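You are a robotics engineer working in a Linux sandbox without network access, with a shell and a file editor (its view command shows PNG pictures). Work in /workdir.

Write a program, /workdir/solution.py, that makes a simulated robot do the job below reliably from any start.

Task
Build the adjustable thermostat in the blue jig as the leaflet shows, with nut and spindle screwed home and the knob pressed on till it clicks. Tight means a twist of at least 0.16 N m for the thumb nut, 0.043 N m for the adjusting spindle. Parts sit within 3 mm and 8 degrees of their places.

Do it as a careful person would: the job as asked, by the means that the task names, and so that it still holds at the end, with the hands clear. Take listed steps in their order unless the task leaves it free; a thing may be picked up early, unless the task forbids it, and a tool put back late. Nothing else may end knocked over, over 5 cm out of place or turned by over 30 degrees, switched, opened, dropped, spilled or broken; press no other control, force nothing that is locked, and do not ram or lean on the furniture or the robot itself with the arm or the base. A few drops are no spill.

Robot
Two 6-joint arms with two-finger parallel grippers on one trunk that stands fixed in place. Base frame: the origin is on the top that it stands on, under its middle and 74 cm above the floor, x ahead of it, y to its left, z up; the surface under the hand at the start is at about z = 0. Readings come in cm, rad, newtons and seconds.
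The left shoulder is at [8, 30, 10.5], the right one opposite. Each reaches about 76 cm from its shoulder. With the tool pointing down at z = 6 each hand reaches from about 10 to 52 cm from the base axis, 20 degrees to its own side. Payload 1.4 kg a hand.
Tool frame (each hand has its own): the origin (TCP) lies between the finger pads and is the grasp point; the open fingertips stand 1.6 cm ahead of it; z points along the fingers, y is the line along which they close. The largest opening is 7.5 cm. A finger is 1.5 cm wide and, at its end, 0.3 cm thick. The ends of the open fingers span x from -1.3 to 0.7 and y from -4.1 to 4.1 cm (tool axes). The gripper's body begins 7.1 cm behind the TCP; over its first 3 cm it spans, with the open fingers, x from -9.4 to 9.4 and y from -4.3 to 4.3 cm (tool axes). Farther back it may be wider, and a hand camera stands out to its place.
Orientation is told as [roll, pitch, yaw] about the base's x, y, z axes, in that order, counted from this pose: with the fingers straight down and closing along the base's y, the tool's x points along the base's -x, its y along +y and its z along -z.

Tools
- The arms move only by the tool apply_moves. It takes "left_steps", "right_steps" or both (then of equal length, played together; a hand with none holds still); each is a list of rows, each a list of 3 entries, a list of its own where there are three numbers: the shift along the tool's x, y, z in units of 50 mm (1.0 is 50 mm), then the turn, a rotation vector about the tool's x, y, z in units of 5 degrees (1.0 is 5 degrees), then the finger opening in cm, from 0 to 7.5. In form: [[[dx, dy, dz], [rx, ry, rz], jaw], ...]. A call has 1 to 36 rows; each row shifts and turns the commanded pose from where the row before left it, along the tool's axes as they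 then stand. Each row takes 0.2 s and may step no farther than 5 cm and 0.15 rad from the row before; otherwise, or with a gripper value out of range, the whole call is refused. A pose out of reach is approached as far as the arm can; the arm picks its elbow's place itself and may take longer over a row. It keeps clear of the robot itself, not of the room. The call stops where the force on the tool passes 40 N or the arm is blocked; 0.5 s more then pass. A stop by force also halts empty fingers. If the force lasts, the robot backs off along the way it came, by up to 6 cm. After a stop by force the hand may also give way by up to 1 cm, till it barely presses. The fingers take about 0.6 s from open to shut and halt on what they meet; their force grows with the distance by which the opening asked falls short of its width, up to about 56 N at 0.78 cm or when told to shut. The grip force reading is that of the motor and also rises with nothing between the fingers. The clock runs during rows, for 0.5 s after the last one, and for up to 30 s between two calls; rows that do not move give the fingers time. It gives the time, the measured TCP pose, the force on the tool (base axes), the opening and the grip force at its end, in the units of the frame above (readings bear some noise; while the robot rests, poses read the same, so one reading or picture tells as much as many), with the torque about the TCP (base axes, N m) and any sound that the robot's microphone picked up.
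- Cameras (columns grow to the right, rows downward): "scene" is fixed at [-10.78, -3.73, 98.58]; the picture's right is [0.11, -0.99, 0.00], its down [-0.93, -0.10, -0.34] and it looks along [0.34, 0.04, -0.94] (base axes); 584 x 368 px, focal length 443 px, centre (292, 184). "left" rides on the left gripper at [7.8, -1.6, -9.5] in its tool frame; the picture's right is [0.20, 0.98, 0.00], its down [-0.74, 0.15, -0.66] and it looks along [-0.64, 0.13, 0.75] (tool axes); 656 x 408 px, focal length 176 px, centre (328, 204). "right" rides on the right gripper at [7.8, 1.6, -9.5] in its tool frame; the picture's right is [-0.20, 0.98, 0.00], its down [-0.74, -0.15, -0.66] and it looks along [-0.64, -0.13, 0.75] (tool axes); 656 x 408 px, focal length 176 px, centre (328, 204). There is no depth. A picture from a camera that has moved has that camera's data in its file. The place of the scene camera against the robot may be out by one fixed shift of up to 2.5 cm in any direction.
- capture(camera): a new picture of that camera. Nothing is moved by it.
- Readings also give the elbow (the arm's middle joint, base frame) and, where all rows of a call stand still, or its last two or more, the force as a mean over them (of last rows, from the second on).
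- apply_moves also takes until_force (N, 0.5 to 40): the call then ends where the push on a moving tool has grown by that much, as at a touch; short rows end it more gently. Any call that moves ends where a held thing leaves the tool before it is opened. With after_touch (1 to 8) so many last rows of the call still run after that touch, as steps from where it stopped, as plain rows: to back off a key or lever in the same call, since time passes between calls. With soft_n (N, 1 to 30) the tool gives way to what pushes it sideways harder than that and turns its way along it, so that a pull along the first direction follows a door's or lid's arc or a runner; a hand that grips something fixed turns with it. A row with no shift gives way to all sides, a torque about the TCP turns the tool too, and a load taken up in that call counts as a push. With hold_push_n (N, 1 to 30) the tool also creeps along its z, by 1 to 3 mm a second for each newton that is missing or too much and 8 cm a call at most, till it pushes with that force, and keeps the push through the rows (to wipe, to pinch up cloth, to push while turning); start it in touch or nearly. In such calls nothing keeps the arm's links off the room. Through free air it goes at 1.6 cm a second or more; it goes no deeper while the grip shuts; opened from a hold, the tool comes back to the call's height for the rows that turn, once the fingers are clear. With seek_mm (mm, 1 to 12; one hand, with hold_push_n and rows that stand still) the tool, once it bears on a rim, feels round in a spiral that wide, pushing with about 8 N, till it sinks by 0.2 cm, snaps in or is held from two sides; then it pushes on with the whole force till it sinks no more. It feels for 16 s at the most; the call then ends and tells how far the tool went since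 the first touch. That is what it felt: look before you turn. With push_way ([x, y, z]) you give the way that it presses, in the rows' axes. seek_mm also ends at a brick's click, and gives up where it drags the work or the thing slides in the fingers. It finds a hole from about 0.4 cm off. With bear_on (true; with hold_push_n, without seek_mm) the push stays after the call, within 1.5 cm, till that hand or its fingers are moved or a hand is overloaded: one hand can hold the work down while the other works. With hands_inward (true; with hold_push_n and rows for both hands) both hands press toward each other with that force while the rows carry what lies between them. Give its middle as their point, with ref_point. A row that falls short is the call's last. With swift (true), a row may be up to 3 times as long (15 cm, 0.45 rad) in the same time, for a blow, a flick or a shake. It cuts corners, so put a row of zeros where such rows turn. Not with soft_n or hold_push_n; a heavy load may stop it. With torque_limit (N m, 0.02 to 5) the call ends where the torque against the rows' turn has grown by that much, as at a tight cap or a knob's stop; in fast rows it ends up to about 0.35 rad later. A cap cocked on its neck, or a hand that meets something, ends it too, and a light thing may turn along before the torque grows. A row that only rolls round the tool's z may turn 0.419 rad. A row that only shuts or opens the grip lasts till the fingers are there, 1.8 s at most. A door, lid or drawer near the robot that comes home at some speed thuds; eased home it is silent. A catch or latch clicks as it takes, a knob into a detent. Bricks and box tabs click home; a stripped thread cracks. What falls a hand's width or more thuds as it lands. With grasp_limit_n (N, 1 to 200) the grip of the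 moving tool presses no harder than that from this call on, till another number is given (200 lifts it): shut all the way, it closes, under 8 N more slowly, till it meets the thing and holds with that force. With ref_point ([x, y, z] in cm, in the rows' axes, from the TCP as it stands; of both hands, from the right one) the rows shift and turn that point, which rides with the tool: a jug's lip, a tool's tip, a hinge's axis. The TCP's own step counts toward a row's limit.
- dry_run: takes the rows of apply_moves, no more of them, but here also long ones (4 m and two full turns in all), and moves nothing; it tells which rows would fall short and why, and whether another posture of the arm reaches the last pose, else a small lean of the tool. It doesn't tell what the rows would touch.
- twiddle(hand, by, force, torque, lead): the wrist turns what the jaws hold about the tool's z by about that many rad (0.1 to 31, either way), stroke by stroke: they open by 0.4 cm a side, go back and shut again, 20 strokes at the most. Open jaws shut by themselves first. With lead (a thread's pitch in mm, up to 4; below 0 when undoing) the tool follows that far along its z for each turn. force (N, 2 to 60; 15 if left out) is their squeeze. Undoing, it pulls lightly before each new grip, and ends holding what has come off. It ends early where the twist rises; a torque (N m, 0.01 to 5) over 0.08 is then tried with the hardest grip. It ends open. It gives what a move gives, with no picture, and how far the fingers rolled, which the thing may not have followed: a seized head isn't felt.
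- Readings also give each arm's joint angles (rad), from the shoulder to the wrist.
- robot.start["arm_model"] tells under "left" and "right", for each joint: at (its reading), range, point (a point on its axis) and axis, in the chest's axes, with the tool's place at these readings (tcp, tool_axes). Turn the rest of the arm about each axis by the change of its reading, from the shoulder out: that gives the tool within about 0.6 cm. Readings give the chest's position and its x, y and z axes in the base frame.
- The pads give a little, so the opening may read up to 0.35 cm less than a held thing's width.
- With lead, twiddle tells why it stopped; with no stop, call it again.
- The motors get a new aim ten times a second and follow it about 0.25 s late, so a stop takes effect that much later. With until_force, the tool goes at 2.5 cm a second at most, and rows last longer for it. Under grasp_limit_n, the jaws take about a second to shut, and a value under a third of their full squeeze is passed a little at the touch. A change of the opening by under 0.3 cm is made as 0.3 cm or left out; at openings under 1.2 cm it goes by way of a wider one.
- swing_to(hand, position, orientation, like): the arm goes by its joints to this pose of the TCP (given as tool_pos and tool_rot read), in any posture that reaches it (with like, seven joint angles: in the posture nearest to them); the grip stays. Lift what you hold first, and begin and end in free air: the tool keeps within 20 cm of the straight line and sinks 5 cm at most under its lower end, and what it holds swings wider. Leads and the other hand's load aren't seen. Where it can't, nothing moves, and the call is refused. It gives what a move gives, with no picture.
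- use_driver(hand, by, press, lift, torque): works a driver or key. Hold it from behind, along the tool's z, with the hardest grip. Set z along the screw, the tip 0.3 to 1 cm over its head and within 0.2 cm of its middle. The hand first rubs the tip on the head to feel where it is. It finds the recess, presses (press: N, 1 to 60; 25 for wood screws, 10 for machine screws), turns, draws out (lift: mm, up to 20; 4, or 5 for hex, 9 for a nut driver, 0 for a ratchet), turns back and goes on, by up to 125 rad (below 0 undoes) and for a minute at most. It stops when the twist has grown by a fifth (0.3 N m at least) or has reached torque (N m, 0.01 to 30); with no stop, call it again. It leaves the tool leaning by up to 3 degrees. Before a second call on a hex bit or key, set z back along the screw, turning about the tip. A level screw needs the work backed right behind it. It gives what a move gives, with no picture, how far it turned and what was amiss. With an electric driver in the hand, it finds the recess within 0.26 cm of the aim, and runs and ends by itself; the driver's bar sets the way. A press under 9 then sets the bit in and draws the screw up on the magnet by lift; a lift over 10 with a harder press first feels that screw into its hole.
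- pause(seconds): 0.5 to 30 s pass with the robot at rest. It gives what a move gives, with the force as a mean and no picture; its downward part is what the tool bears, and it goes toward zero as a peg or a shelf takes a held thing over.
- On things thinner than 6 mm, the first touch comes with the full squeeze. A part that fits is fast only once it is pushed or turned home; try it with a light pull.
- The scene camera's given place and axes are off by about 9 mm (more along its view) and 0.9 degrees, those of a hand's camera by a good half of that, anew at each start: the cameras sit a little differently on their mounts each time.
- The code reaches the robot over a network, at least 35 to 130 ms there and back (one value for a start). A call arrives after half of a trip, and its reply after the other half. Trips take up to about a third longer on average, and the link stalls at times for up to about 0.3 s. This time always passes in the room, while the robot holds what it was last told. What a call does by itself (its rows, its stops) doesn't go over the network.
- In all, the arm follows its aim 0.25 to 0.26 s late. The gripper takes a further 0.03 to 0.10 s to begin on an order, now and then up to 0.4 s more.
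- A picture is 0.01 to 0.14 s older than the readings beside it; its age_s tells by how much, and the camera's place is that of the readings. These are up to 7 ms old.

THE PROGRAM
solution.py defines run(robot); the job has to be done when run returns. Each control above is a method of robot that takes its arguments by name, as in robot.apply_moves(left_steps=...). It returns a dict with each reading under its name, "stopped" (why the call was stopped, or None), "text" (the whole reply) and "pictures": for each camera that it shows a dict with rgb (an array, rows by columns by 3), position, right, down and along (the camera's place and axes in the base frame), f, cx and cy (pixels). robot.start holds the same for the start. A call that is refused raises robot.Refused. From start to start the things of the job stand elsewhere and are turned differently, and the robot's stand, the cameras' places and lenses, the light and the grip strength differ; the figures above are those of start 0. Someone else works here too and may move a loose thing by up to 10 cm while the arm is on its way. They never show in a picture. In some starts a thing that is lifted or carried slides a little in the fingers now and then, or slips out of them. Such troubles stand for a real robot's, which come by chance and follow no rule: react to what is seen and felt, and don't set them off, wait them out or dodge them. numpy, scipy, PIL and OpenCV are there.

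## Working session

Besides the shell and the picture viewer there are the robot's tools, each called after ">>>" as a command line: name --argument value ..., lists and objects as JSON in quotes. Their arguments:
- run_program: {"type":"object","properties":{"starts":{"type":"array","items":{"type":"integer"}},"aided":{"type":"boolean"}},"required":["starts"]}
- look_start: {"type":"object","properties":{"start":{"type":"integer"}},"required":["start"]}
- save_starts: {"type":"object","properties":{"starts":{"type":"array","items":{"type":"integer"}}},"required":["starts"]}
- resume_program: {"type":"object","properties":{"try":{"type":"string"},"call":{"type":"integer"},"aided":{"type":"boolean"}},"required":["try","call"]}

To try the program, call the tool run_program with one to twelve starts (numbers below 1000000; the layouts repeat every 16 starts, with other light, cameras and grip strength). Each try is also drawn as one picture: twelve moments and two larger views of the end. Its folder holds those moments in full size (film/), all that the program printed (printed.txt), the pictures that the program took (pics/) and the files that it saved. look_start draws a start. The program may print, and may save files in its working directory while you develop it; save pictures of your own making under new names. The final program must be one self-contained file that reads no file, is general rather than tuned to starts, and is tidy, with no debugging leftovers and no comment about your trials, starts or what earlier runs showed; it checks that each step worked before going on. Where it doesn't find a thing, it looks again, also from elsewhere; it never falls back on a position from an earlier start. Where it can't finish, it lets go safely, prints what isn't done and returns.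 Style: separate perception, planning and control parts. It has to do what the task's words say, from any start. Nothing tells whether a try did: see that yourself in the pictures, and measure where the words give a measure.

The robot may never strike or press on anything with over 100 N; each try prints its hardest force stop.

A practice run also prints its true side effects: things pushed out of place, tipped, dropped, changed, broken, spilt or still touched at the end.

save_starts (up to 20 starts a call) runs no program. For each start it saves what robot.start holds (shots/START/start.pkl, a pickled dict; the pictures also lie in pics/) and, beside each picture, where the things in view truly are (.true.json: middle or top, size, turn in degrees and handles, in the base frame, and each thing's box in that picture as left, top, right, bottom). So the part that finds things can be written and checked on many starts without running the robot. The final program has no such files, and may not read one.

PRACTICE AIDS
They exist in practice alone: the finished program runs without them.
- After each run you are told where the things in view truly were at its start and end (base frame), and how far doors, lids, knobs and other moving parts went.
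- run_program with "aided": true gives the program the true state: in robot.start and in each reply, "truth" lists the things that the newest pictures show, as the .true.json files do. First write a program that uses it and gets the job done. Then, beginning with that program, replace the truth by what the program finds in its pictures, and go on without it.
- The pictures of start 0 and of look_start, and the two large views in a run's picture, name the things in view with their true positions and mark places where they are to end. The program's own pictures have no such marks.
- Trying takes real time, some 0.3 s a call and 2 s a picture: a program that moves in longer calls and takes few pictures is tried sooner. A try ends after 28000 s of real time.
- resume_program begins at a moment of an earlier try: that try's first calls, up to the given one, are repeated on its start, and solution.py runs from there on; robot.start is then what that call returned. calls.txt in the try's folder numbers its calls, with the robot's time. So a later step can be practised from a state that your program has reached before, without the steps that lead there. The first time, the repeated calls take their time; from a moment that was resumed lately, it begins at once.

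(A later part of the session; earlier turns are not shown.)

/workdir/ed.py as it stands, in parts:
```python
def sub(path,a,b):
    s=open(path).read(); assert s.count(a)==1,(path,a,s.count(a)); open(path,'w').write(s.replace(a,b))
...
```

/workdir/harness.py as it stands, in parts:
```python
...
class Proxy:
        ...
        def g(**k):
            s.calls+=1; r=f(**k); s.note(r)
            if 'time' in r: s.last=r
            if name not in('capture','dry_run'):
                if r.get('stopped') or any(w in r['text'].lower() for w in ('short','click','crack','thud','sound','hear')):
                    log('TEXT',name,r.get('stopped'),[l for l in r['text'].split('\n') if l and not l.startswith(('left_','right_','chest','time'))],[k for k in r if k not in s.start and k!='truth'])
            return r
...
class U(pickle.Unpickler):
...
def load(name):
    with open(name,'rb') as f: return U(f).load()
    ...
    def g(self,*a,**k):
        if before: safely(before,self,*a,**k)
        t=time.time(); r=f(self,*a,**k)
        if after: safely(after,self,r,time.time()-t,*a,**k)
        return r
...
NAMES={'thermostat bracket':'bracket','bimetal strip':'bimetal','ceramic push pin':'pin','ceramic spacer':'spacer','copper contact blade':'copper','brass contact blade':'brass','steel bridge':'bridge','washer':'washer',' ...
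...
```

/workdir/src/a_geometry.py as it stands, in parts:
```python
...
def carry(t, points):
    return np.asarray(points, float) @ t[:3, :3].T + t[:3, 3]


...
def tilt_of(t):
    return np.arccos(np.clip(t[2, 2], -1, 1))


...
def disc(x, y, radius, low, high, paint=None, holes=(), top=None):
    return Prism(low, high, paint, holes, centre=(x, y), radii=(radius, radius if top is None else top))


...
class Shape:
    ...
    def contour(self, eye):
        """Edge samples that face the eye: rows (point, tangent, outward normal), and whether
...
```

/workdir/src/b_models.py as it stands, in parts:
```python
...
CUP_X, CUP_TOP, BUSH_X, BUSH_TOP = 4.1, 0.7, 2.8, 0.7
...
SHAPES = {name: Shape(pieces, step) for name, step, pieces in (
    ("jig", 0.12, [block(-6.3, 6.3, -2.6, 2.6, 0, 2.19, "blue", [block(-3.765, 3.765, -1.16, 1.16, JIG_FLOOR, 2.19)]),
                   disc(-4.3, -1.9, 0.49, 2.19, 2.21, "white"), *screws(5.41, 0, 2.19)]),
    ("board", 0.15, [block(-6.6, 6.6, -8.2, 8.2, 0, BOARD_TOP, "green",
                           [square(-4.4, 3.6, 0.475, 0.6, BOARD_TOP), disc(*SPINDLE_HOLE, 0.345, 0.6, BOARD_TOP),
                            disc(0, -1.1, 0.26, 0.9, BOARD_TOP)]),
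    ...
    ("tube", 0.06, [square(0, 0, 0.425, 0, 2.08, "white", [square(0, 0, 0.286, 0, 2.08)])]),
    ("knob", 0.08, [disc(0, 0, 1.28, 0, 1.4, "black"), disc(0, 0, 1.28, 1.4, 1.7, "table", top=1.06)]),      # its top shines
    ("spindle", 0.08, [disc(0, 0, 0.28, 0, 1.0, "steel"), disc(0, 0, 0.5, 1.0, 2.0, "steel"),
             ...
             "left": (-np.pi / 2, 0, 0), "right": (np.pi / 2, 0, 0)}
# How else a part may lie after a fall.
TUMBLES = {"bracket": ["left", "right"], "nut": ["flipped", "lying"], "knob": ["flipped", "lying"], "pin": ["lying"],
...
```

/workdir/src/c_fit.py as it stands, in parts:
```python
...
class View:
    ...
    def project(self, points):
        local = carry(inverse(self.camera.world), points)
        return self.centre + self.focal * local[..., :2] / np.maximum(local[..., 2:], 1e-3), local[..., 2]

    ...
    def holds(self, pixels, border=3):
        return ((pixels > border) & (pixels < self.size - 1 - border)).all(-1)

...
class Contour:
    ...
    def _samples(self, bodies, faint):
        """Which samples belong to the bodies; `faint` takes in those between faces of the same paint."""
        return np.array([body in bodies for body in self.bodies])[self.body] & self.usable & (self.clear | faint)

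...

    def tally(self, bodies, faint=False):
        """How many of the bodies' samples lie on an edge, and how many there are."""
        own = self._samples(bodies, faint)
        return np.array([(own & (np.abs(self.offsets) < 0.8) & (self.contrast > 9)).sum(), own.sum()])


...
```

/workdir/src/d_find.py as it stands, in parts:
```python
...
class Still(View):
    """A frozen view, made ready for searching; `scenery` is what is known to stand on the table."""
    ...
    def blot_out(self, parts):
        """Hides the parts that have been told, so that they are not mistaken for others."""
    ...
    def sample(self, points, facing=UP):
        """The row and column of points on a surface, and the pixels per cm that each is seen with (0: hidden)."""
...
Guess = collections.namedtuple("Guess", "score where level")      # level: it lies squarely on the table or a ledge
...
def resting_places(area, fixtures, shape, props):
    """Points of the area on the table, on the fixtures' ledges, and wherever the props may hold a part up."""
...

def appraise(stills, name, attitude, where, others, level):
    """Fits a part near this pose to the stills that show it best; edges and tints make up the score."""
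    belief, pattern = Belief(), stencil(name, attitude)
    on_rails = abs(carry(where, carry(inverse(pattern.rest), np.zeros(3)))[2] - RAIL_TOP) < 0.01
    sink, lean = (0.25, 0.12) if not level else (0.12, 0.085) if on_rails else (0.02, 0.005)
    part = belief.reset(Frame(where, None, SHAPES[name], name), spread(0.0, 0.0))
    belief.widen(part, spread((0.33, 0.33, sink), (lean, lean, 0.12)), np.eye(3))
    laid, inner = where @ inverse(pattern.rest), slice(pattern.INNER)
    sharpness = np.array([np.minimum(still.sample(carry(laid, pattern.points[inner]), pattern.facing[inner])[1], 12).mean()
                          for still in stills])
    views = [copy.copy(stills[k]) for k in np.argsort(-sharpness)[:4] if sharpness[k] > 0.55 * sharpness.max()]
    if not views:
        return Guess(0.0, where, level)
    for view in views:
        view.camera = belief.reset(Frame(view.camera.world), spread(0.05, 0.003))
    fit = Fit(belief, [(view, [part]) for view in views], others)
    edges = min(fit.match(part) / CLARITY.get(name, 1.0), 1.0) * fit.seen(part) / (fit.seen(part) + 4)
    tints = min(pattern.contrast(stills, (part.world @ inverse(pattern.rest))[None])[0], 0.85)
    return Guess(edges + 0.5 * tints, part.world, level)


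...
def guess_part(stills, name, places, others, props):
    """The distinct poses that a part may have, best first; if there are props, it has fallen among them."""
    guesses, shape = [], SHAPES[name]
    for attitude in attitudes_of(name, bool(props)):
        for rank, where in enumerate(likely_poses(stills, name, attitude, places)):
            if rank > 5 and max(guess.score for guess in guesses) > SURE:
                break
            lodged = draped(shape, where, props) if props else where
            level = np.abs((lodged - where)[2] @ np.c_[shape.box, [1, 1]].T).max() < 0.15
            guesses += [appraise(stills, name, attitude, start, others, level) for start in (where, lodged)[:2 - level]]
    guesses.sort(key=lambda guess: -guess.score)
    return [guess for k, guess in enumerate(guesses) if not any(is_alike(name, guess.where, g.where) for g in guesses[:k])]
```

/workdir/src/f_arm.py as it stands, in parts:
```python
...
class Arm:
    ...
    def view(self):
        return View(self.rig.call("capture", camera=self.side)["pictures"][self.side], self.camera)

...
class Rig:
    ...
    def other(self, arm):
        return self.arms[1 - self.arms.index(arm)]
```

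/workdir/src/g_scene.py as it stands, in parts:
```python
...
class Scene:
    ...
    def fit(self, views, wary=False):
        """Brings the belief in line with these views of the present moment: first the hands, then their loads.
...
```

View /workdir/v/m.png

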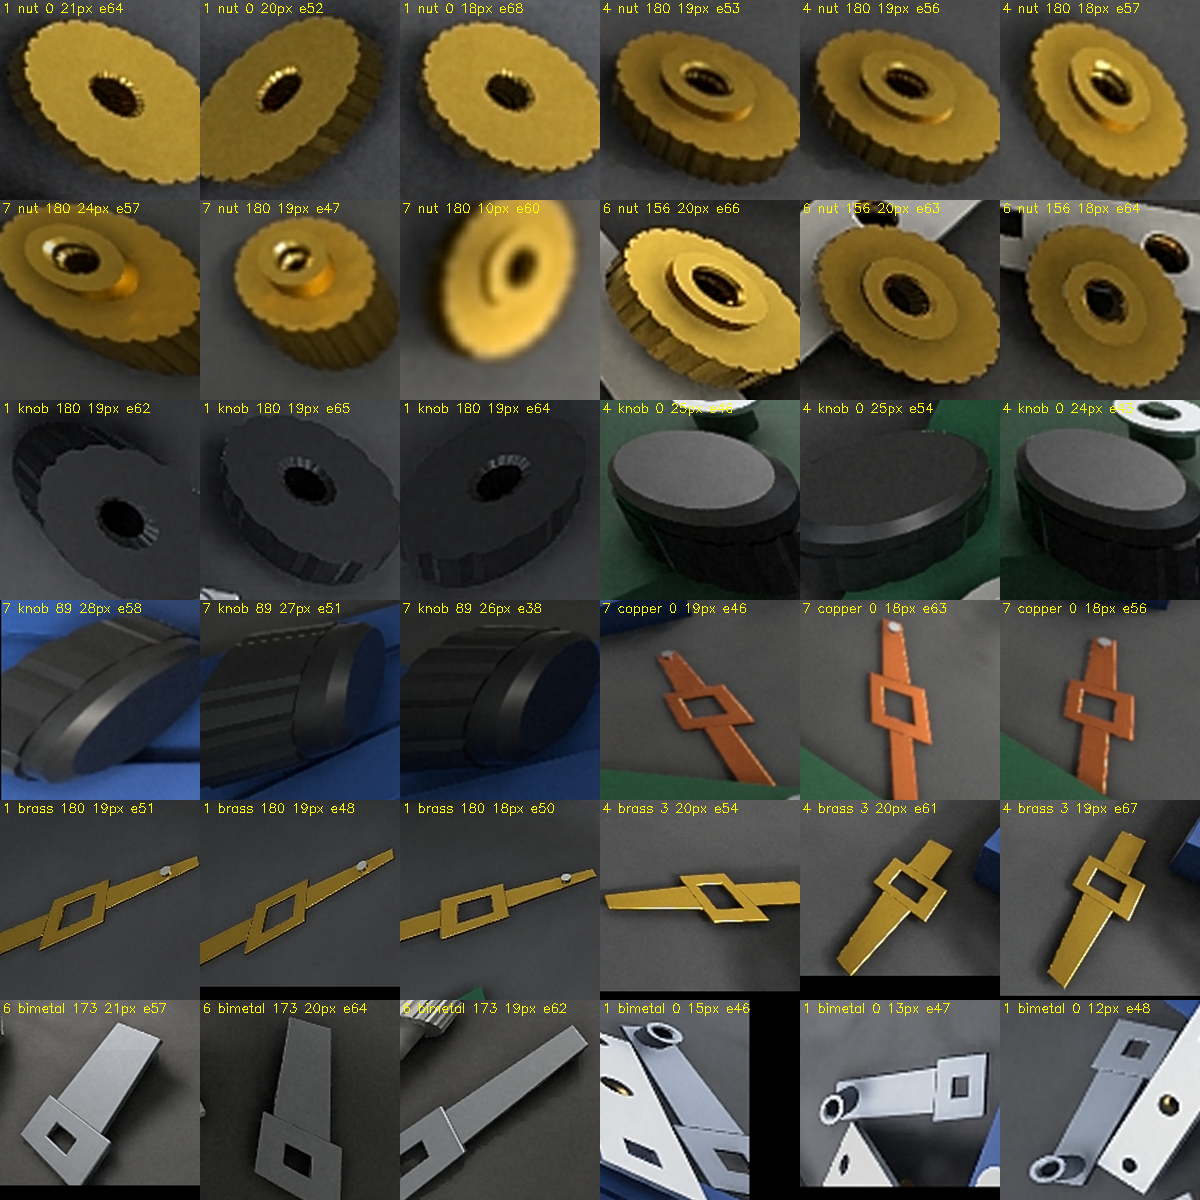

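```bash
cd /workdir && cat ed.py && cat > t51.py <<'E'
from t50 import *
import harness, d_find, g_scene
from t45 import R
def again(f,show=True):
    s,stills,truth,name,area,part=load(f)
    if part: s.parts.remove(part)
    for p in s.things: pass
    stills=[Still(x,[*s.fixtures.values(),*s.leaflets]) for x in stills]
    for x in stills: x.blot_out(s.parts)
    t0=time.time(); places=resting_places(area,list(s.fixtures.values()),SHAPES[name],s.things)
    gs=guess_part(stills,name,places,s.things+s.leaflets,s.things)
    t=[t for t in truth.values() if NAMES.get(t['name'])==name][-1]
    if show: print(f[5:],len(stills),f"{time.time()-t0:.0f}s T{t['centre']} {t['tilt']:.0f} |",' | '.join(f"{g.score:.2f} {carry(g.where,SHAPES[name].middle).round(1)} {np.degrees(tilt_of(g.where)):.0f}" for g in gs[:3]),flush=True)
    return s,stills,gs
if __name__=='__main__':
    for pat in sys.argv[1:]:
        for f in sorted(glob.glob(f'runs/031_start*/fallen_*{pat}.pkl'),key=lambda f:(f.split('/')[1],int(f.split('_')[-2]))): again(f)
E
./py - <<'E'
from ed import *
sub(B,'''("knob", 0.08, [disc(0, 0, 1.28, 0, 1.4, "black"), disc(0, 0, 1.28, 1.4, 1.7, "table", top=1.06)]),      # its top shines''',
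'''("knob", 0.08, [disc(0, 0, 1.28, 0, 1.4, "black", [disc(0, 0, 0.34, 0, 1.4)]),
                    disc(0, 0, 1.28, 1.4, 1.7, "table", top=1.06)]),      # its top shines like the table''')
sub(B,'''# How else a part may lie after a fall.''','''# The round mark (x and radius) that tells one face of a part from the other.
MARKS = {"nut": (0, 0.6), "knob": (0, 0.34), "copper": (3.1, 0.2), "brass": (3.1, 0.2), "bimetal": (CUP_X, 0.4),
         "bridge": (BUSH_X, 0.65)}
# How else a part may lie after a fall.''')
sub(C,'''    def tally(self, bodies, faint=False):
        """How many of the bodies' samples lie on an edge, and how many there are."""
        own = self._samples(bodies, faint)
        return np.array([(own & (np.abs(self.offsets) < 0.8) & (self.contrast > 9)).sum(), own.sum()])
''','''    def _tally(self, chosen):
        return np.array([(chosen & (np.abs(self.offsets) < 0.8) & (self.contrast > 9)).sum(), chosen.sum()])

    def tally(self, bodies, faint=False):
        """How many of the bodies' samples lie on an edge, and how many there are."""
        return self._tally(self._samples(bodies, faint))

    def tally_mark(self, body):
        """The same for the rim of the body's mark, if the view is close enough to show it."""
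        x, radius = MARKS[body.name]
        on_rim = np.abs(np.hypot(self.rows[:, 0] - x, self.rows[:, 1]) - radius) < 0.01
        return self._tally(self._samples([body], True) & on_rim & (self.depth < self.view.focal / 10))
''')
sub(D,'''def appraise(stills, name, attitude, where, others, level):''','''def appraise(stills, name, attitude, where, others, level, fallen):''')
sub(D,'''    return Guess(edges + 0.5 * tints, part.world, level)''','''    found, due = sum(contour.tally_mark(part) for contour in fit.contours) if fallen and name in MARKS else (0, 0)
    if fallen and DBG: print('     ',attitude,level,carry(part.world,part.shape.middle).round(1),f'{np.degrees(tilt_of(part.world)):.0f} e {edges:.2f} t {tints:.2f} mark {found}/{due}')
    return Guess(edges + 0.5 * tints + 0.5 * (found - 0.5 * due) / (due + 12), part.world, level)
DBG=0''')
sub(D,'''guesses += [appraise(stills, name, attitude, start, others, level) for start in (where, lodged)[:2 - level]]''','''for start in (where, lodged)[:2 - level]:
                guesses.append(appraise(stills, name, attitude, start, others, level, bool(props)))''')
E
(./py t51.py nut knob bimetal > /tmp/a.txt 2>&1 & ./py t51.py copper brass bridge > /tmp/b.txt 2>&1; wait; cat /tmp/a.txt /tmp/b.txt)
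```

```text
def sub(path,a,b):
    s=open(path).read(); assert s.count(a)==1,(path,a,s.count(a)); open(path,'w').write(s.replace(a,b))
def between(path,a,b,new):
    s=open(path).read(); i=s.index(a); j=s.index(b,i) if b else len(s); open(path,'w').write(s[:i]+new+s[j:])
A,B,C,D,E_,F,G,H,I=('src/'+n+'.py' for n in 'a_geometry b_models c_fit d_find e_kinematics f_arm g_scene h_plan i_job'.split())

031_start1/fallen_617_nut.pkl 6 5s T[32.1, -5.6, 0.6] 0 | 1.41 [32.4 -5.6  0.6] 0 | 1.26 [32.5 -5.7  0.6] 180 | 0.62 [32.3 -5.5  1.2] 90
031_start1/fallen_629_nut.pkl 8 6s T[32.1, -5.6, 0.6] 0 | 1.41 [32.4 -5.6  0.6] 0 | 1.19 [32.4 -5.6  1. ] 179 | 0.56 [32.3 -5.9  1.2] 90
031_start1/fallen_638_nut.pkl 10 6s T[32.1, -5.6, 0.6] 0 | 1.41 [32.4 -5.6  0.6] 0 | 1.14 [32.4 -5.5  1. ] 179 | 0.61 [31.8 -5.4  1.2] 90
031_start4/fallen_728_nut.pkl 7 4s T[28.8, 4.0, 0.6] 180 | 1.62 [28.6  4.2  0.9] 180 | 1.41 [28.7  4.2  0.6] 0 | 1.18 [28.2  4.4  1.3] 11
031_start4/fallen_737_nut.pkl 9 4s T[28.8, 4.0, 0.6] 180 | 1.61 [28.7  4.1  0.8] 180 | 1.41 [28.8  4.1  0.6] 0 | 0.83 [28.6  4.2  1.2] 90
031_start4/fallen_746_nut.pkl 11 4s T[28.8, 4.0, 0.6] 180 | 1.61 [28.8  4.1  0.6] 180 | 1.42 [28.8  4.1  0.4] 0 | 0.60 [28.3  4.3  1.2] 90
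031_start6/fallen_634_nut.pkl 6 4s T[35.0, -2.0, 1.0] 156 | 1.36 [34.3 -1.9  1.1] 156 | 1.15 [34.4 -2.   0.7] 26 | 0.72 [34.1 -1.9  1.2] 90
031_start6/fallen_644_nut.pkl 8 7s T[35.0, -2.0, 1.0] 156 | 1.43 [34.3 -1.9  1.1] 156 | 1.17 [34.3 -2.   0.8] 24 | 0.74 [34.  -2.1  1.2] 94
031_start6/fallen_652_nut.pkl 10 8s T[35.0, -2.0, 1.0] 156 | 1.44 [34.3 -1.9  1.1] 156 | 1.20 [34.3 -2.   0.8] 24 | 1.06 [34.1 -2.1  0.7] 51
031_start7/fallen_886_nut.pkl 8 2s T[13.3, -11.9, 0.6] 180 | 0.81 [ 14.5 -11.    1.2] 90 | 0.79 [ 14.4 -10.8   1.2] 90 | 0.78 [ 14.4 -11.3   1.2] 90
031_start7/fallen_898_nut.pkl 10 3s T[13.3, -11.9, 0.6] 180 | 0.48 [ 14.6 -11.4   1.2] 90 | 0.42 [ 14.6 -11.2   1.2] 90 | 0.40 [ 14.5 -11.5   1.2] 90
031_start1/fallen_930_knob.pkl 7 6s T[20.7, -3.4, 0.9] 180 | 1.41 [21.  -3.3  0.9] 0 | 1.41 [21.  -3.3  0.8] 180 | 0.51 [31.  -3.6  0.7] 95
031_start1/fallen_940_knob.pkl 9 7s T[20.7, -3.4, 0.9] 180 | 1.46 [21.  -3.3  0.8] 180 | 1.41 [21.  -3.3  0.9] 0 | 0.41 [31.4  3.5  2.8] 69
031_start1/fallen_950_knob.pkl 11 8s T[20.7, -3.4, 0.9] 180 | 1.46 [21.  -3.3  0.8] 180 | 1.41 [21.  -3.3  0.9] 0 | 0.58 [31.2 -1.   2.7] 42
031_start4/fallen_1042_knob.pkl 8 9s T[28.0, -2.7, 2.5] 0 | 1.30 [28.  -2.7  2.4] 4 | 1.03 [27.9 -2.6  2.4] 180 | 0.56 [27.9 -2.3  1.6] 174
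031_start4/fallen_1083_knob.pkl 14 12s T[28.0, -2.7, 2.5] 0 | 1.23 [28.  -2.6  2.5] 4 | 1.02 [28.  -2.6  2.2] 174 | 0.53 [ 25.1 -13.2   2.7] 7
031_start4/fallen_1124_knob.pkl 20 14s T[28.0, -2.7, 2.5] 0 | 1.27 [28.  -2.6  2.4] 4 | 0.96 [27.9 -2.6  2.4] 180 | 0.59 [ 25.2 -12.8   2.9] 9
031_start7/fallen_1388_knob.pkl 9 21s T[22.4, -0.3, 3.1] 89 | 0.85 [23.3 -0.3  2.9] 25 | 0.76 [ 28.6 -10.6   1.3] 41 | 0.73 [ 27.8 -10.3   1.8] 54
031_start7/fallen_1428_knob.pkl 15 29s T[22.4, -0.3, 3.1] 89 | 0.72 [23.3  0.1  3.3] 8 | 0.65 [ 21.  -12.4   0.8] 179 | 0.62 [23.3  0.2  3. ] 172
031_start7/fallen_1470_knob.pkl 21 31s T[22.4, -0.3, 3.1] 89 | 0.76 [ 23.2 -10.8   1.3] 153 | 0.64 [ 23.3 -12.2   0.8] 172 | 0.57 [23.2  0.1  3.1] 0
031_start1/fallen_828_bimetal.pkl 4 5s T[20.9, 4.9, 0.4] 0 | 1.51 [21.1  5.   0.3] 0 | 1.12 [21.1  5.  -0.3] 179 | 0.79 [21.1  5.  -0.1] 173
031_start6/fallen_869_bimetal.pkl 5 7s T[21.3, 13.5, 0.1] 173 | 1.17 [20.5 13.5  0.1] 173 | 1.12 [20.5 13.7  0.4] 0 | 0.75 [20.5 13.4  0.1] 173
031_start6/fallen_879_bimetal.pkl 7 10s T[21.3, 13.5, 0.1] 173 | 1.19 [20.5 13.5  0.1] 172 | 0.97 [20.6 13.5  0.6] 8 | 0.51 [20.3 13.6  0.1] 173
031_start6/fallen_887_bimetal.pkl 9 11s T[21.3, 13.5, 0.1] 173 | 1.21 [20.5 13.5  0.1] 173 | 0.99 [20.6 13.4  0.6] 8 | 0.50 [21.7 13.4  0.1] 173

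031_start1/fallen_1205_copper.pkl 7 12s T[20.8, 5.5, 0.2] 173 | 0.78 [21.1  5.6  0.4] 6 | 0.69 [22.1  5.   1.3] 157 | 0.57 [21.6  5.9  0.6] 10
031_start1/fallen_1213_copper.pkl 9 21s T[20.8, 5.5, 0.2] 173 | 1.10 [21.1  5.5  0. ] 174 | 0.78 [21.   5.5  0.3] 7 | 0.53 [21.6  6.   0.7] 160
031_start1/fallen_1223_copper.pkl 11 25s T[20.8, 5.5, 0.2] 173 | 0.88 [21.2  5.6  0.2] 173 | 0.72 [21.1  5.6  0.5] 7 | 0.56 [21.8  6.3  0.3] 170
031_start4/fallen_1418_copper.pkl 5 2s T[23.0, 18.6, 1.7] 29 | 1.37 [23.1 18.8  1.9] 24 | 1.30 [23.1 18.8  1.7] 159 | 1.19 [23.2 18.2  0.4] 176
031_start4/fallen_1431_copper.pkl 8 7s T[23.0, 18.6, 1.7] 29 | 1.30 [23.1 18.8  1.8] 27 | 1.30 [23.1 18.6  1.5] 153 | 0.99 [23.3 18.2  1.7] 153
031_start4/fallen_1440_copper.pkl 10 8s T[23.0, 18.6, 1.7] 29 | 1.31 [23.1 18.6  1.5] 153 | 1.29 [23.1 18.8  1.7] 27 | 0.97 [23.2 18.2  1.7] 152
031_start6/fallen_1444_copper.pkl 4 3s T[33.4, 1.9, 0.2] 0 | 1.39 [32.6  2.1  0.2] 0 | 1.25 [32.4  1.9  0.2] 177 | 0.98 [32.5  2.4  0.1] 175
031_start6/fallen_1452_copper.pkl 6 6s T[33.4, 1.9, 0.2] 0 | 1.42 [32.6  2.   0.2] 0 | 1.27 [32.6  2.  -0.1] 180 | 0.96 [32.6  2.5 -0. ] 175
031_start6/fallen_1460_copper.pkl 8 5s T[33.4, 1.9, 0.2] 0 | 1.42 [32.6  2.   0.2] 0 | 1.21 [32.6  2.   0. ] 179 | 0.90 [32.6  2.5  0.1] 178
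031_start7/fallen_1929_copper.pkl 5 1s T[20.8, 13.3, 0.2] 0 | 1.26 [21.4 13.8  0.6] 171 | 1.23 [21.4 13.7  0.5] 1 | 1.10 [21.3 14.1  0.1] 179
031_start7/fallen_1938_copper.pkl 7 4s T[20.8, 13.3, 0.2] 0 | 1.39 [21.4 13.6  0.3] 1 | 1.24 [21.4 13.6 -0. ] 179 | 1.01 [21.3 14.1  0.1] 178
031_start7/fallen_1946_copper.pkl 9 6s T[20.8, 13.3, 0.2] 0 | 1.42 [21.4 13.6  0.3] 1 | 1.27 [21.4 13.7  0.1] 180 | 0.94 [21.3 14.1  0.1] 177
031_start1/fallen_1671_brass.pkl 5 3s T[44.0, 15.3, 0.2] 180 | 1.53 [44.3 15.4  0.3] 177 | 1.40 [44.4 15.3 -0.1] 3 | 1.24 [44.6 16.7 -0.1] 3
031_start1/fallen_1680_brass.pkl 7 5s T[44.0, 15.3, 0.2] 180 | 1.53 [44.4 15.4  0.1] 177 | 1.37 [44.4 15.4 -0.2] 3 | 1.29 [44.6 16.8 -0.1] 2
031_start1/fallen_1688_brass.pkl 9 6s T[44.0, 15.3, 0.2] 180 | 1.46 [44.4 15.4  0.1] 177 | 1.31 [44.4 15.4 -0.2] 3 | 1.22 [44.6 16.7 -0.1] 2
031_start4/fallen_1771_brass.pkl 4 4s T[26.1, 20.3, 0.1] 3 | 1.41 [26.2 20.4  0.2] 3 | 1.26 [26.3 19.   0.1] 2 | 1.18 [26.2 20.4  0.4] 177
031_start4/fallen_1780_brass.pkl 6 6s T[26.1, 20.3, 0.1] 3 | 1.37 [26.2 20.4  0.2] 3 | 1.14 [26.3 19.   0.1] 2 | 1.10 [26.2 20.4  0.4] 177
031_start4/fallen_1788_brass.pkl 8 7s T[26.1, 20.3, 0.1] 3 | 1.17 [26.2 20.4  0.1] 3 | 1.04 [26.3 19.   0.1] 2 | 0.96 [26.2 20.4  0.4] 177
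031_start6/fallen_1721_brass.pkl 3 2s T[27.3, 15.4, 0.6] 174 | 1.49 [26.4 15.4  0.7] 173 | 1.41 [26.4 15.4  0.3] 8 | 1.24 [25.6 16.5  0.5] 4
031_start6/fallen_1729_brass.pkl 5 5s T[27.3, 15.4, 0.6] 174 | 1.56 [26.4 15.4  0.6] 173 | 1.38 [26.4 15.4  0.3] 7 | 1.19 [25.6 16.6  0.4] 6
031_start6/fallen_1737_brass.pkl 7 6s T[27.3, 15.4, 0.6] 174 | 1.56 [26.4 15.4  0.6] 173 | 1.35 [26.4 15.4  0.3] 7 | 1.17 [25.6 16.6  0.4] 6
031_start7/fallen_2293_brass.pkl 9 5s T[28.6, 1.2, 0.4] 166 | 1.53 [29.4  1.6  0.5] 170 | 1.39 [29.4  1.6  0.3] 10 | 1.17 [30.   0.4  0.3] 10
031_start7/fallen_2301_brass.pkl 11 7s T[28.6, 1.2, 0.4] 166 | 1.50 [29.4  1.6  0.5] 165 | 1.28 [29.3  1.6  0.3] 14 | 1.14 [30.   0.4  0.3] 15
031_start7/fallen_2310_brass.pkl 13 7s T[28.6, 1.2, 0.4] 166 | 1.52 [29.4  1.6  0.5] 164 | 1.30 [29.4  1.6  0.4] 12 | 1.08 [30.   0.4  0.3] 15
031_start1/fallen_488_bridge.pkl 7 18s T[22.7, 2.8, 1.2] 158 | 1.18 [22.9  2.8  1.2] 158 | 1.11 [23.   2.8  1.1] 159 | 0.97 [22.8  2.7  1.6] 22
031_start1/fallen_503_bridge.pkl 10 21s T[22.7, 2.8, 1.2] 158 | 1.40 [23.   2.8  1.1] 158 | 1.31 [22.9  2.8  1.2] 157 | 1.00 [22.7  2.7  1.7] 23
031_start1/fallen_511_bridge.pkl 12 21s T[22.7, 2.8, 1.2] 158 | 1.43 [23.   2.8  1.2] 158 | 1.29 [22.9  2.8  1.2] 158 | 1.00 [22.7  2.7  1.7] 23
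031_start4/fallen_530_bridge.pkl 10 7s T[24.0, 11.0, 2.6] 0 | 1.57 [24.  11.1  2.6] 1 | 1.35 [24.  11.   2.1] 179 | 1.22 [24.2 10.5  2.6] 1
031_start4/fallen_570_bridge.pkl 16 9s T[24.0, 11.0, 2.6] 0 | 1.50 [24.  11.   2.5] 0 | 1.25 [24. 11.  2.] 178 | 1.23 [24.2 10.5  2.5] 0
031_start4/fallen_610_bridge.pkl 22 9s T[24.0, 11.0, 2.6] 0 | 1.50 [24.  11.   2.5] 0 | 1.24 [24. 11.  2.] 178 | 1.23 [24.2 10.5  2.5] 0
031_start6/fallen_542_bridge.pkl 9 7s T[35.1, -3.5, 0.4] 180 | 1.24 [34.4 -3.5  0.4] 176 | 1.11 [34.4 -3.5  0.4] 175 | 1.04 [34.4 -3.5  0.9] 5
031_start7/fallen_731_bridge.pkl 3 6s T[33.3, 10.0, 0.4] 180 | 1.26 [33.9 10.6  0.5] 176 | 0.97 [34.  10.6  0.4] 180 | 0.85 [34.1 10.6  0.9] 3
```

```bash
cd /workdir && cat > t52.py <<'E'
from t51 import *
d_find.DBG=1
f=sys.argv[1]; s,stills,gs=again(f)
name=f.split('_')[-1][:-4]; mid=np.array(eval(sys.argv[2])); ims=[]
for x in stills:
    c,d=x.project(mid)
    if not x.holds(c) or d<1: continue
    size=240; r=x.focal/d; sc=size/(8*r); M=np.array([[sc,0,size/2-sc*c[0]],[0,sc,size/2-sc*c[1]]]); im=cv2.warpAffine(x.rgb[:,:,::-1].astype('u1'),M,(size,size),flags=cv2.INTER_CUBIC)
    cv2.circle(im,(size//2,size//2),2,(0,0,255),-1); cv2.putText(im,f'{r:.0f} {x.sample(mid[None])[1][0]:.1f}',(2,12),0,.45,(0,255,255),1); ims.append(im)
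ims=ims[-10:]; ims+=[0*ims[0]]*(-len(ims)%5); cv2.imwrite('v/m.png',np.vstack([np.hstack(ims[i:i+5]) for i in range(0,len(ims),5)]))
E
./py t52.py runs/031_start7/fallen_898_nut.pkl "[14.3,-11.5,1.2]" | tail -30; grep -A12 "PICKED nut" runs/031_start7/log.txt | cut -c1-150 | head -0; sed -n '/PICKED nut/,/DROPPED nut/p' runs/031_start7/log.txt | grep "look\|viewp" | cut -c1-170
```

```text
      lying True [ 14.6 -11.4   1.2] 90 e 0.30 t 0.14 mark 7/17
      lying True [ 14.8 -11.3   1.2] 90 e 0.29 t 0.07 mark 18/41
      lying True [ 14.5 -11.2   1.2] 90 e 0.35 t 0.31 mark 14/51
      lying True [ 14.6 -11.4   1.2] 90 e 0.43 t 0.18 mark 28/70
      lying True [ 14.5 -11.5   1.2] 90 e 0.30 t 0.28 mark 60/147
      lying True [ 14.5 -11.    1.2] 90 e 0.34 t 0.21 mark 22/85
      lying True [ 14.6 -11.2   1.2] 90 e 0.36 t 0.32 mark 13/51
      lying True [15.  -8.9  1.2] 90 e 0.02 t 0.16 mark 3/48
      lying True [15.4 -9.   1.2] 90 e 0.04 t 0.13 mark 5/125
      lying True [ 14.6 -10.8   1.2] 90 e 0.25 t 0.28 mark 10/58
      lying True [14.5 -8.9  1.2] 90 e 0.06 t 0.12 mark 1/48
      lying True [ 14.5 -10.8   1.2] 90 e 0.29 t 0.23 mark 32/155
      lying True [ 15.  -11.1   1.2] 90 e 0.24 t 0.19 mark 5/21
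031_start7/fallen_898_nut.pkl 10 3s T[13.3, -11.9, 0.6] 180 | 0.48 [ 14.6 -11.4   1.2] 90 | 0.42 [ 14.6 -11.2   1.2] 90 | 0.40 [ 14.5 -11.5   1.2] 90
[842 438s] viewpoint left 0.5s [23.9   1.43  1.  ] [-0.65  6.4  21.83]
[845 442s]   look55 jig=0.99/318 board=0.79/126 l[-0.6 -0.6 0.5|2 -3 -1]
[847 443s] viewpoint left 0.7s [24.45  6.13  1.  ] [-7.53  5.22 15.51]
[851 447s]   look56 jig=0.97/176 rack=0.75/278 l[-0.6 -0.1 -0.1|-6 2 3]
[853 448s] viewpoint left 0.8s [23.9  -6.59  1.  ] [-2.67  4.51 20.31]
[856 451s]   look57 jig=1.00/100 board=0.64/331 l[-0.6 0.1 -0.4|5 -4 3]
[861 455s] viewpoint right 0.5s [23.25  2.12  1.  ] [ 5.32  8.74 17.89]
[865 459s]   look58 jig=0.96/243 rack=0.82/315 r[-1.9 0.6 -0.0|-5 0 -2]
[867 460s] viewpoint right 0.5s [23.25  1.16  1.  ] [ 8.82 -9.21 17.52]
[870 463s]   look59 jig=0.94/233 rack=0.91/196 r[-0.1 0.1 -0.1|2 -1 2]
[872 463s] viewpoint right 0.6s [23.2 -4.2  1. ] [ -0.2  -11.83  17.23]
[874 465s]   look60 jig=0.99/250 rack=0.75/115 r[-0.3 -0.0 0.1|2 -1 1]
[879 468s] viewpoint left 0.5s [23.28  0.7   1.  ] [-5.19  7.74 17.37]
[882 471s]   look61 jig=0.99/314 board=0.76/223 l[-0.5 1.1 -0.5|4 -3 -0]
[884 471s] viewpoint left 0.6s [23.2   1.38  1.  ] [-3.07  7.09 18.87]
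[886 473s]   look62 jig=1.00/290 board=0.82/211 l[-0.4 0.9 -0.7|6 -2 -1]
[891 478s] viewpoint right 0.5s [ 14.38 -10.77   1.  ] [-8.32 -0.71 11.04]
[894 481s]   look63 jig=0.99/237 board=0.62/291 rack=0.73/204 r[-3.6 0.3 -1.3|-9 -11 7]
[896 482s] viewpoint right 0.5s [ 14.75 -10.96   1.  ] [-9.55 -1.1   9.12]
[898 483s]   look64 jig=0.98/200 board=0.89/340 rack=0.92/274 r[-0.9 -1.3 0.5|6 -0 0]
```

View /workdir/v/m.png

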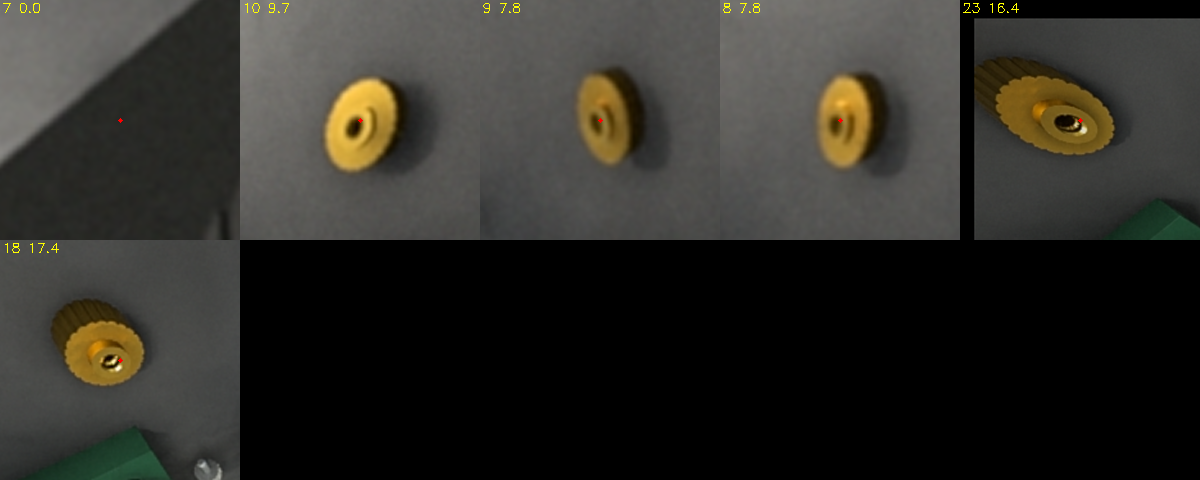

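```bash
cd /workdir && for r in 0.3 0.38 0.42; do sed -i -E "s/\[disc\(0, 0, 0\.[0-9]+, 0, 1\.4\)\]/[disc(0, 0, $r, 0, 1.4)]/; s/\"knob\": \(0, 0\.[0-9]+\)/\"knob\": (0, $r)/" src/b_models.py; echo r $r; ./py t52.py runs/031_start1/fallen_950_knob.pkl "[21,-3.3,1]" | grep "21\. " | head -4; done; ./py t52.py runs/031_start7/fallen_1470_knob.pkl "[23.2,0.1,3.1]" | grep "2[23]\.[0-9]* *-\?0\.\|T\["
```

```text
r 0.3
      upright True [21.  -3.3  0.9] 0 e 0.99 t 0.85 mark 0/0
      flipped True [21.  -3.3  0.8] 180 e 0.99 t 0.85 mark 27/58
      flipped True [21.  -3.3  0.8] 180 e 0.98 t 0.85 mark 14/39
031_start1/fallen_950_knob.pkl 11 7s T[20.7, -3.4, 0.9] 180 | 1.41 [21.  -3.3  0.9] 0 | 1.40 [21.  -3.3  0.8] 180 | 0.42 [31.2 -0.   2.4] 70
r 0.38
      upright True [21.  -3.3  0.9] 0 e 0.99 t 0.85 mark 0/0
      flipped True [21.  -3.3  0.9] 180 e 0.99 t 0.85 mark 65/72
      flipped True [21.  -3.3  0.9] 180 e 0.98 t 0.85 mark 48/50
031_start1/fallen_950_knob.pkl 11 8s T[20.7, -3.4, 0.9] 180 | 1.59 [21.  -3.3  0.9] 180 | 1.41 [21.  -3.3  0.9] 0 | 0.57 [31.2 -0.9  2.7] 42
r 0.42
      upright True [21.  -3.3  0.9] 0 e 0.99 t 0.85 mark 0/0
      flipped True [21.  -3.3  0.9] 180 e 0.99 t 0.85 mark 67/78
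      flipped True [21.  -3.3  0.9] 180 e 0.98 t 0.85 mark 47/54
031_start1/fallen_950_knob.pkl 11 8s T[20.7, -3.4, 0.9] 180 | 1.57 [21.  -3.3  0.9] 180 | 1.41 [21.  -3.3  0.9] 0 | 0.59 [31.2 -0.8  2.7] 42
      upright False [23.1 -0.1  3.5] 16 e 0.30 t 0.35 mark 0/0
      upright False [23.3  0.1  3.4] 16 e 0.36 t 0.26 mark 0/0
      upright True [23.2  0.1  3.1] 0 e 0.48 t 0.18 mark 0/0
      flipped False [23.1 -0.2  3.5] 167 e 0.24 t 0.35 mark 18/127
      flipped False [23.3  0.1  3.1] 158 e 0.42 t 0.23 mark 26/120
      flipped False [23.2  0.   3.1] 172 e 0.42 t 0.24 mark 21/129
      flipped False [23.3  0.1  3.1] 161 e 0.41 t 0.24 mark 21/123
031_start7/fallen_1470_knob.pkl 21 30s T[22.4, -0.3, 3.1] 89 | 0.74 [ 23.2 -10.7   1.3] 153 | 0.57 [23.2  0.1  3.1] 0 | 0.49 [28.3 -9.8  2.1] 36
```

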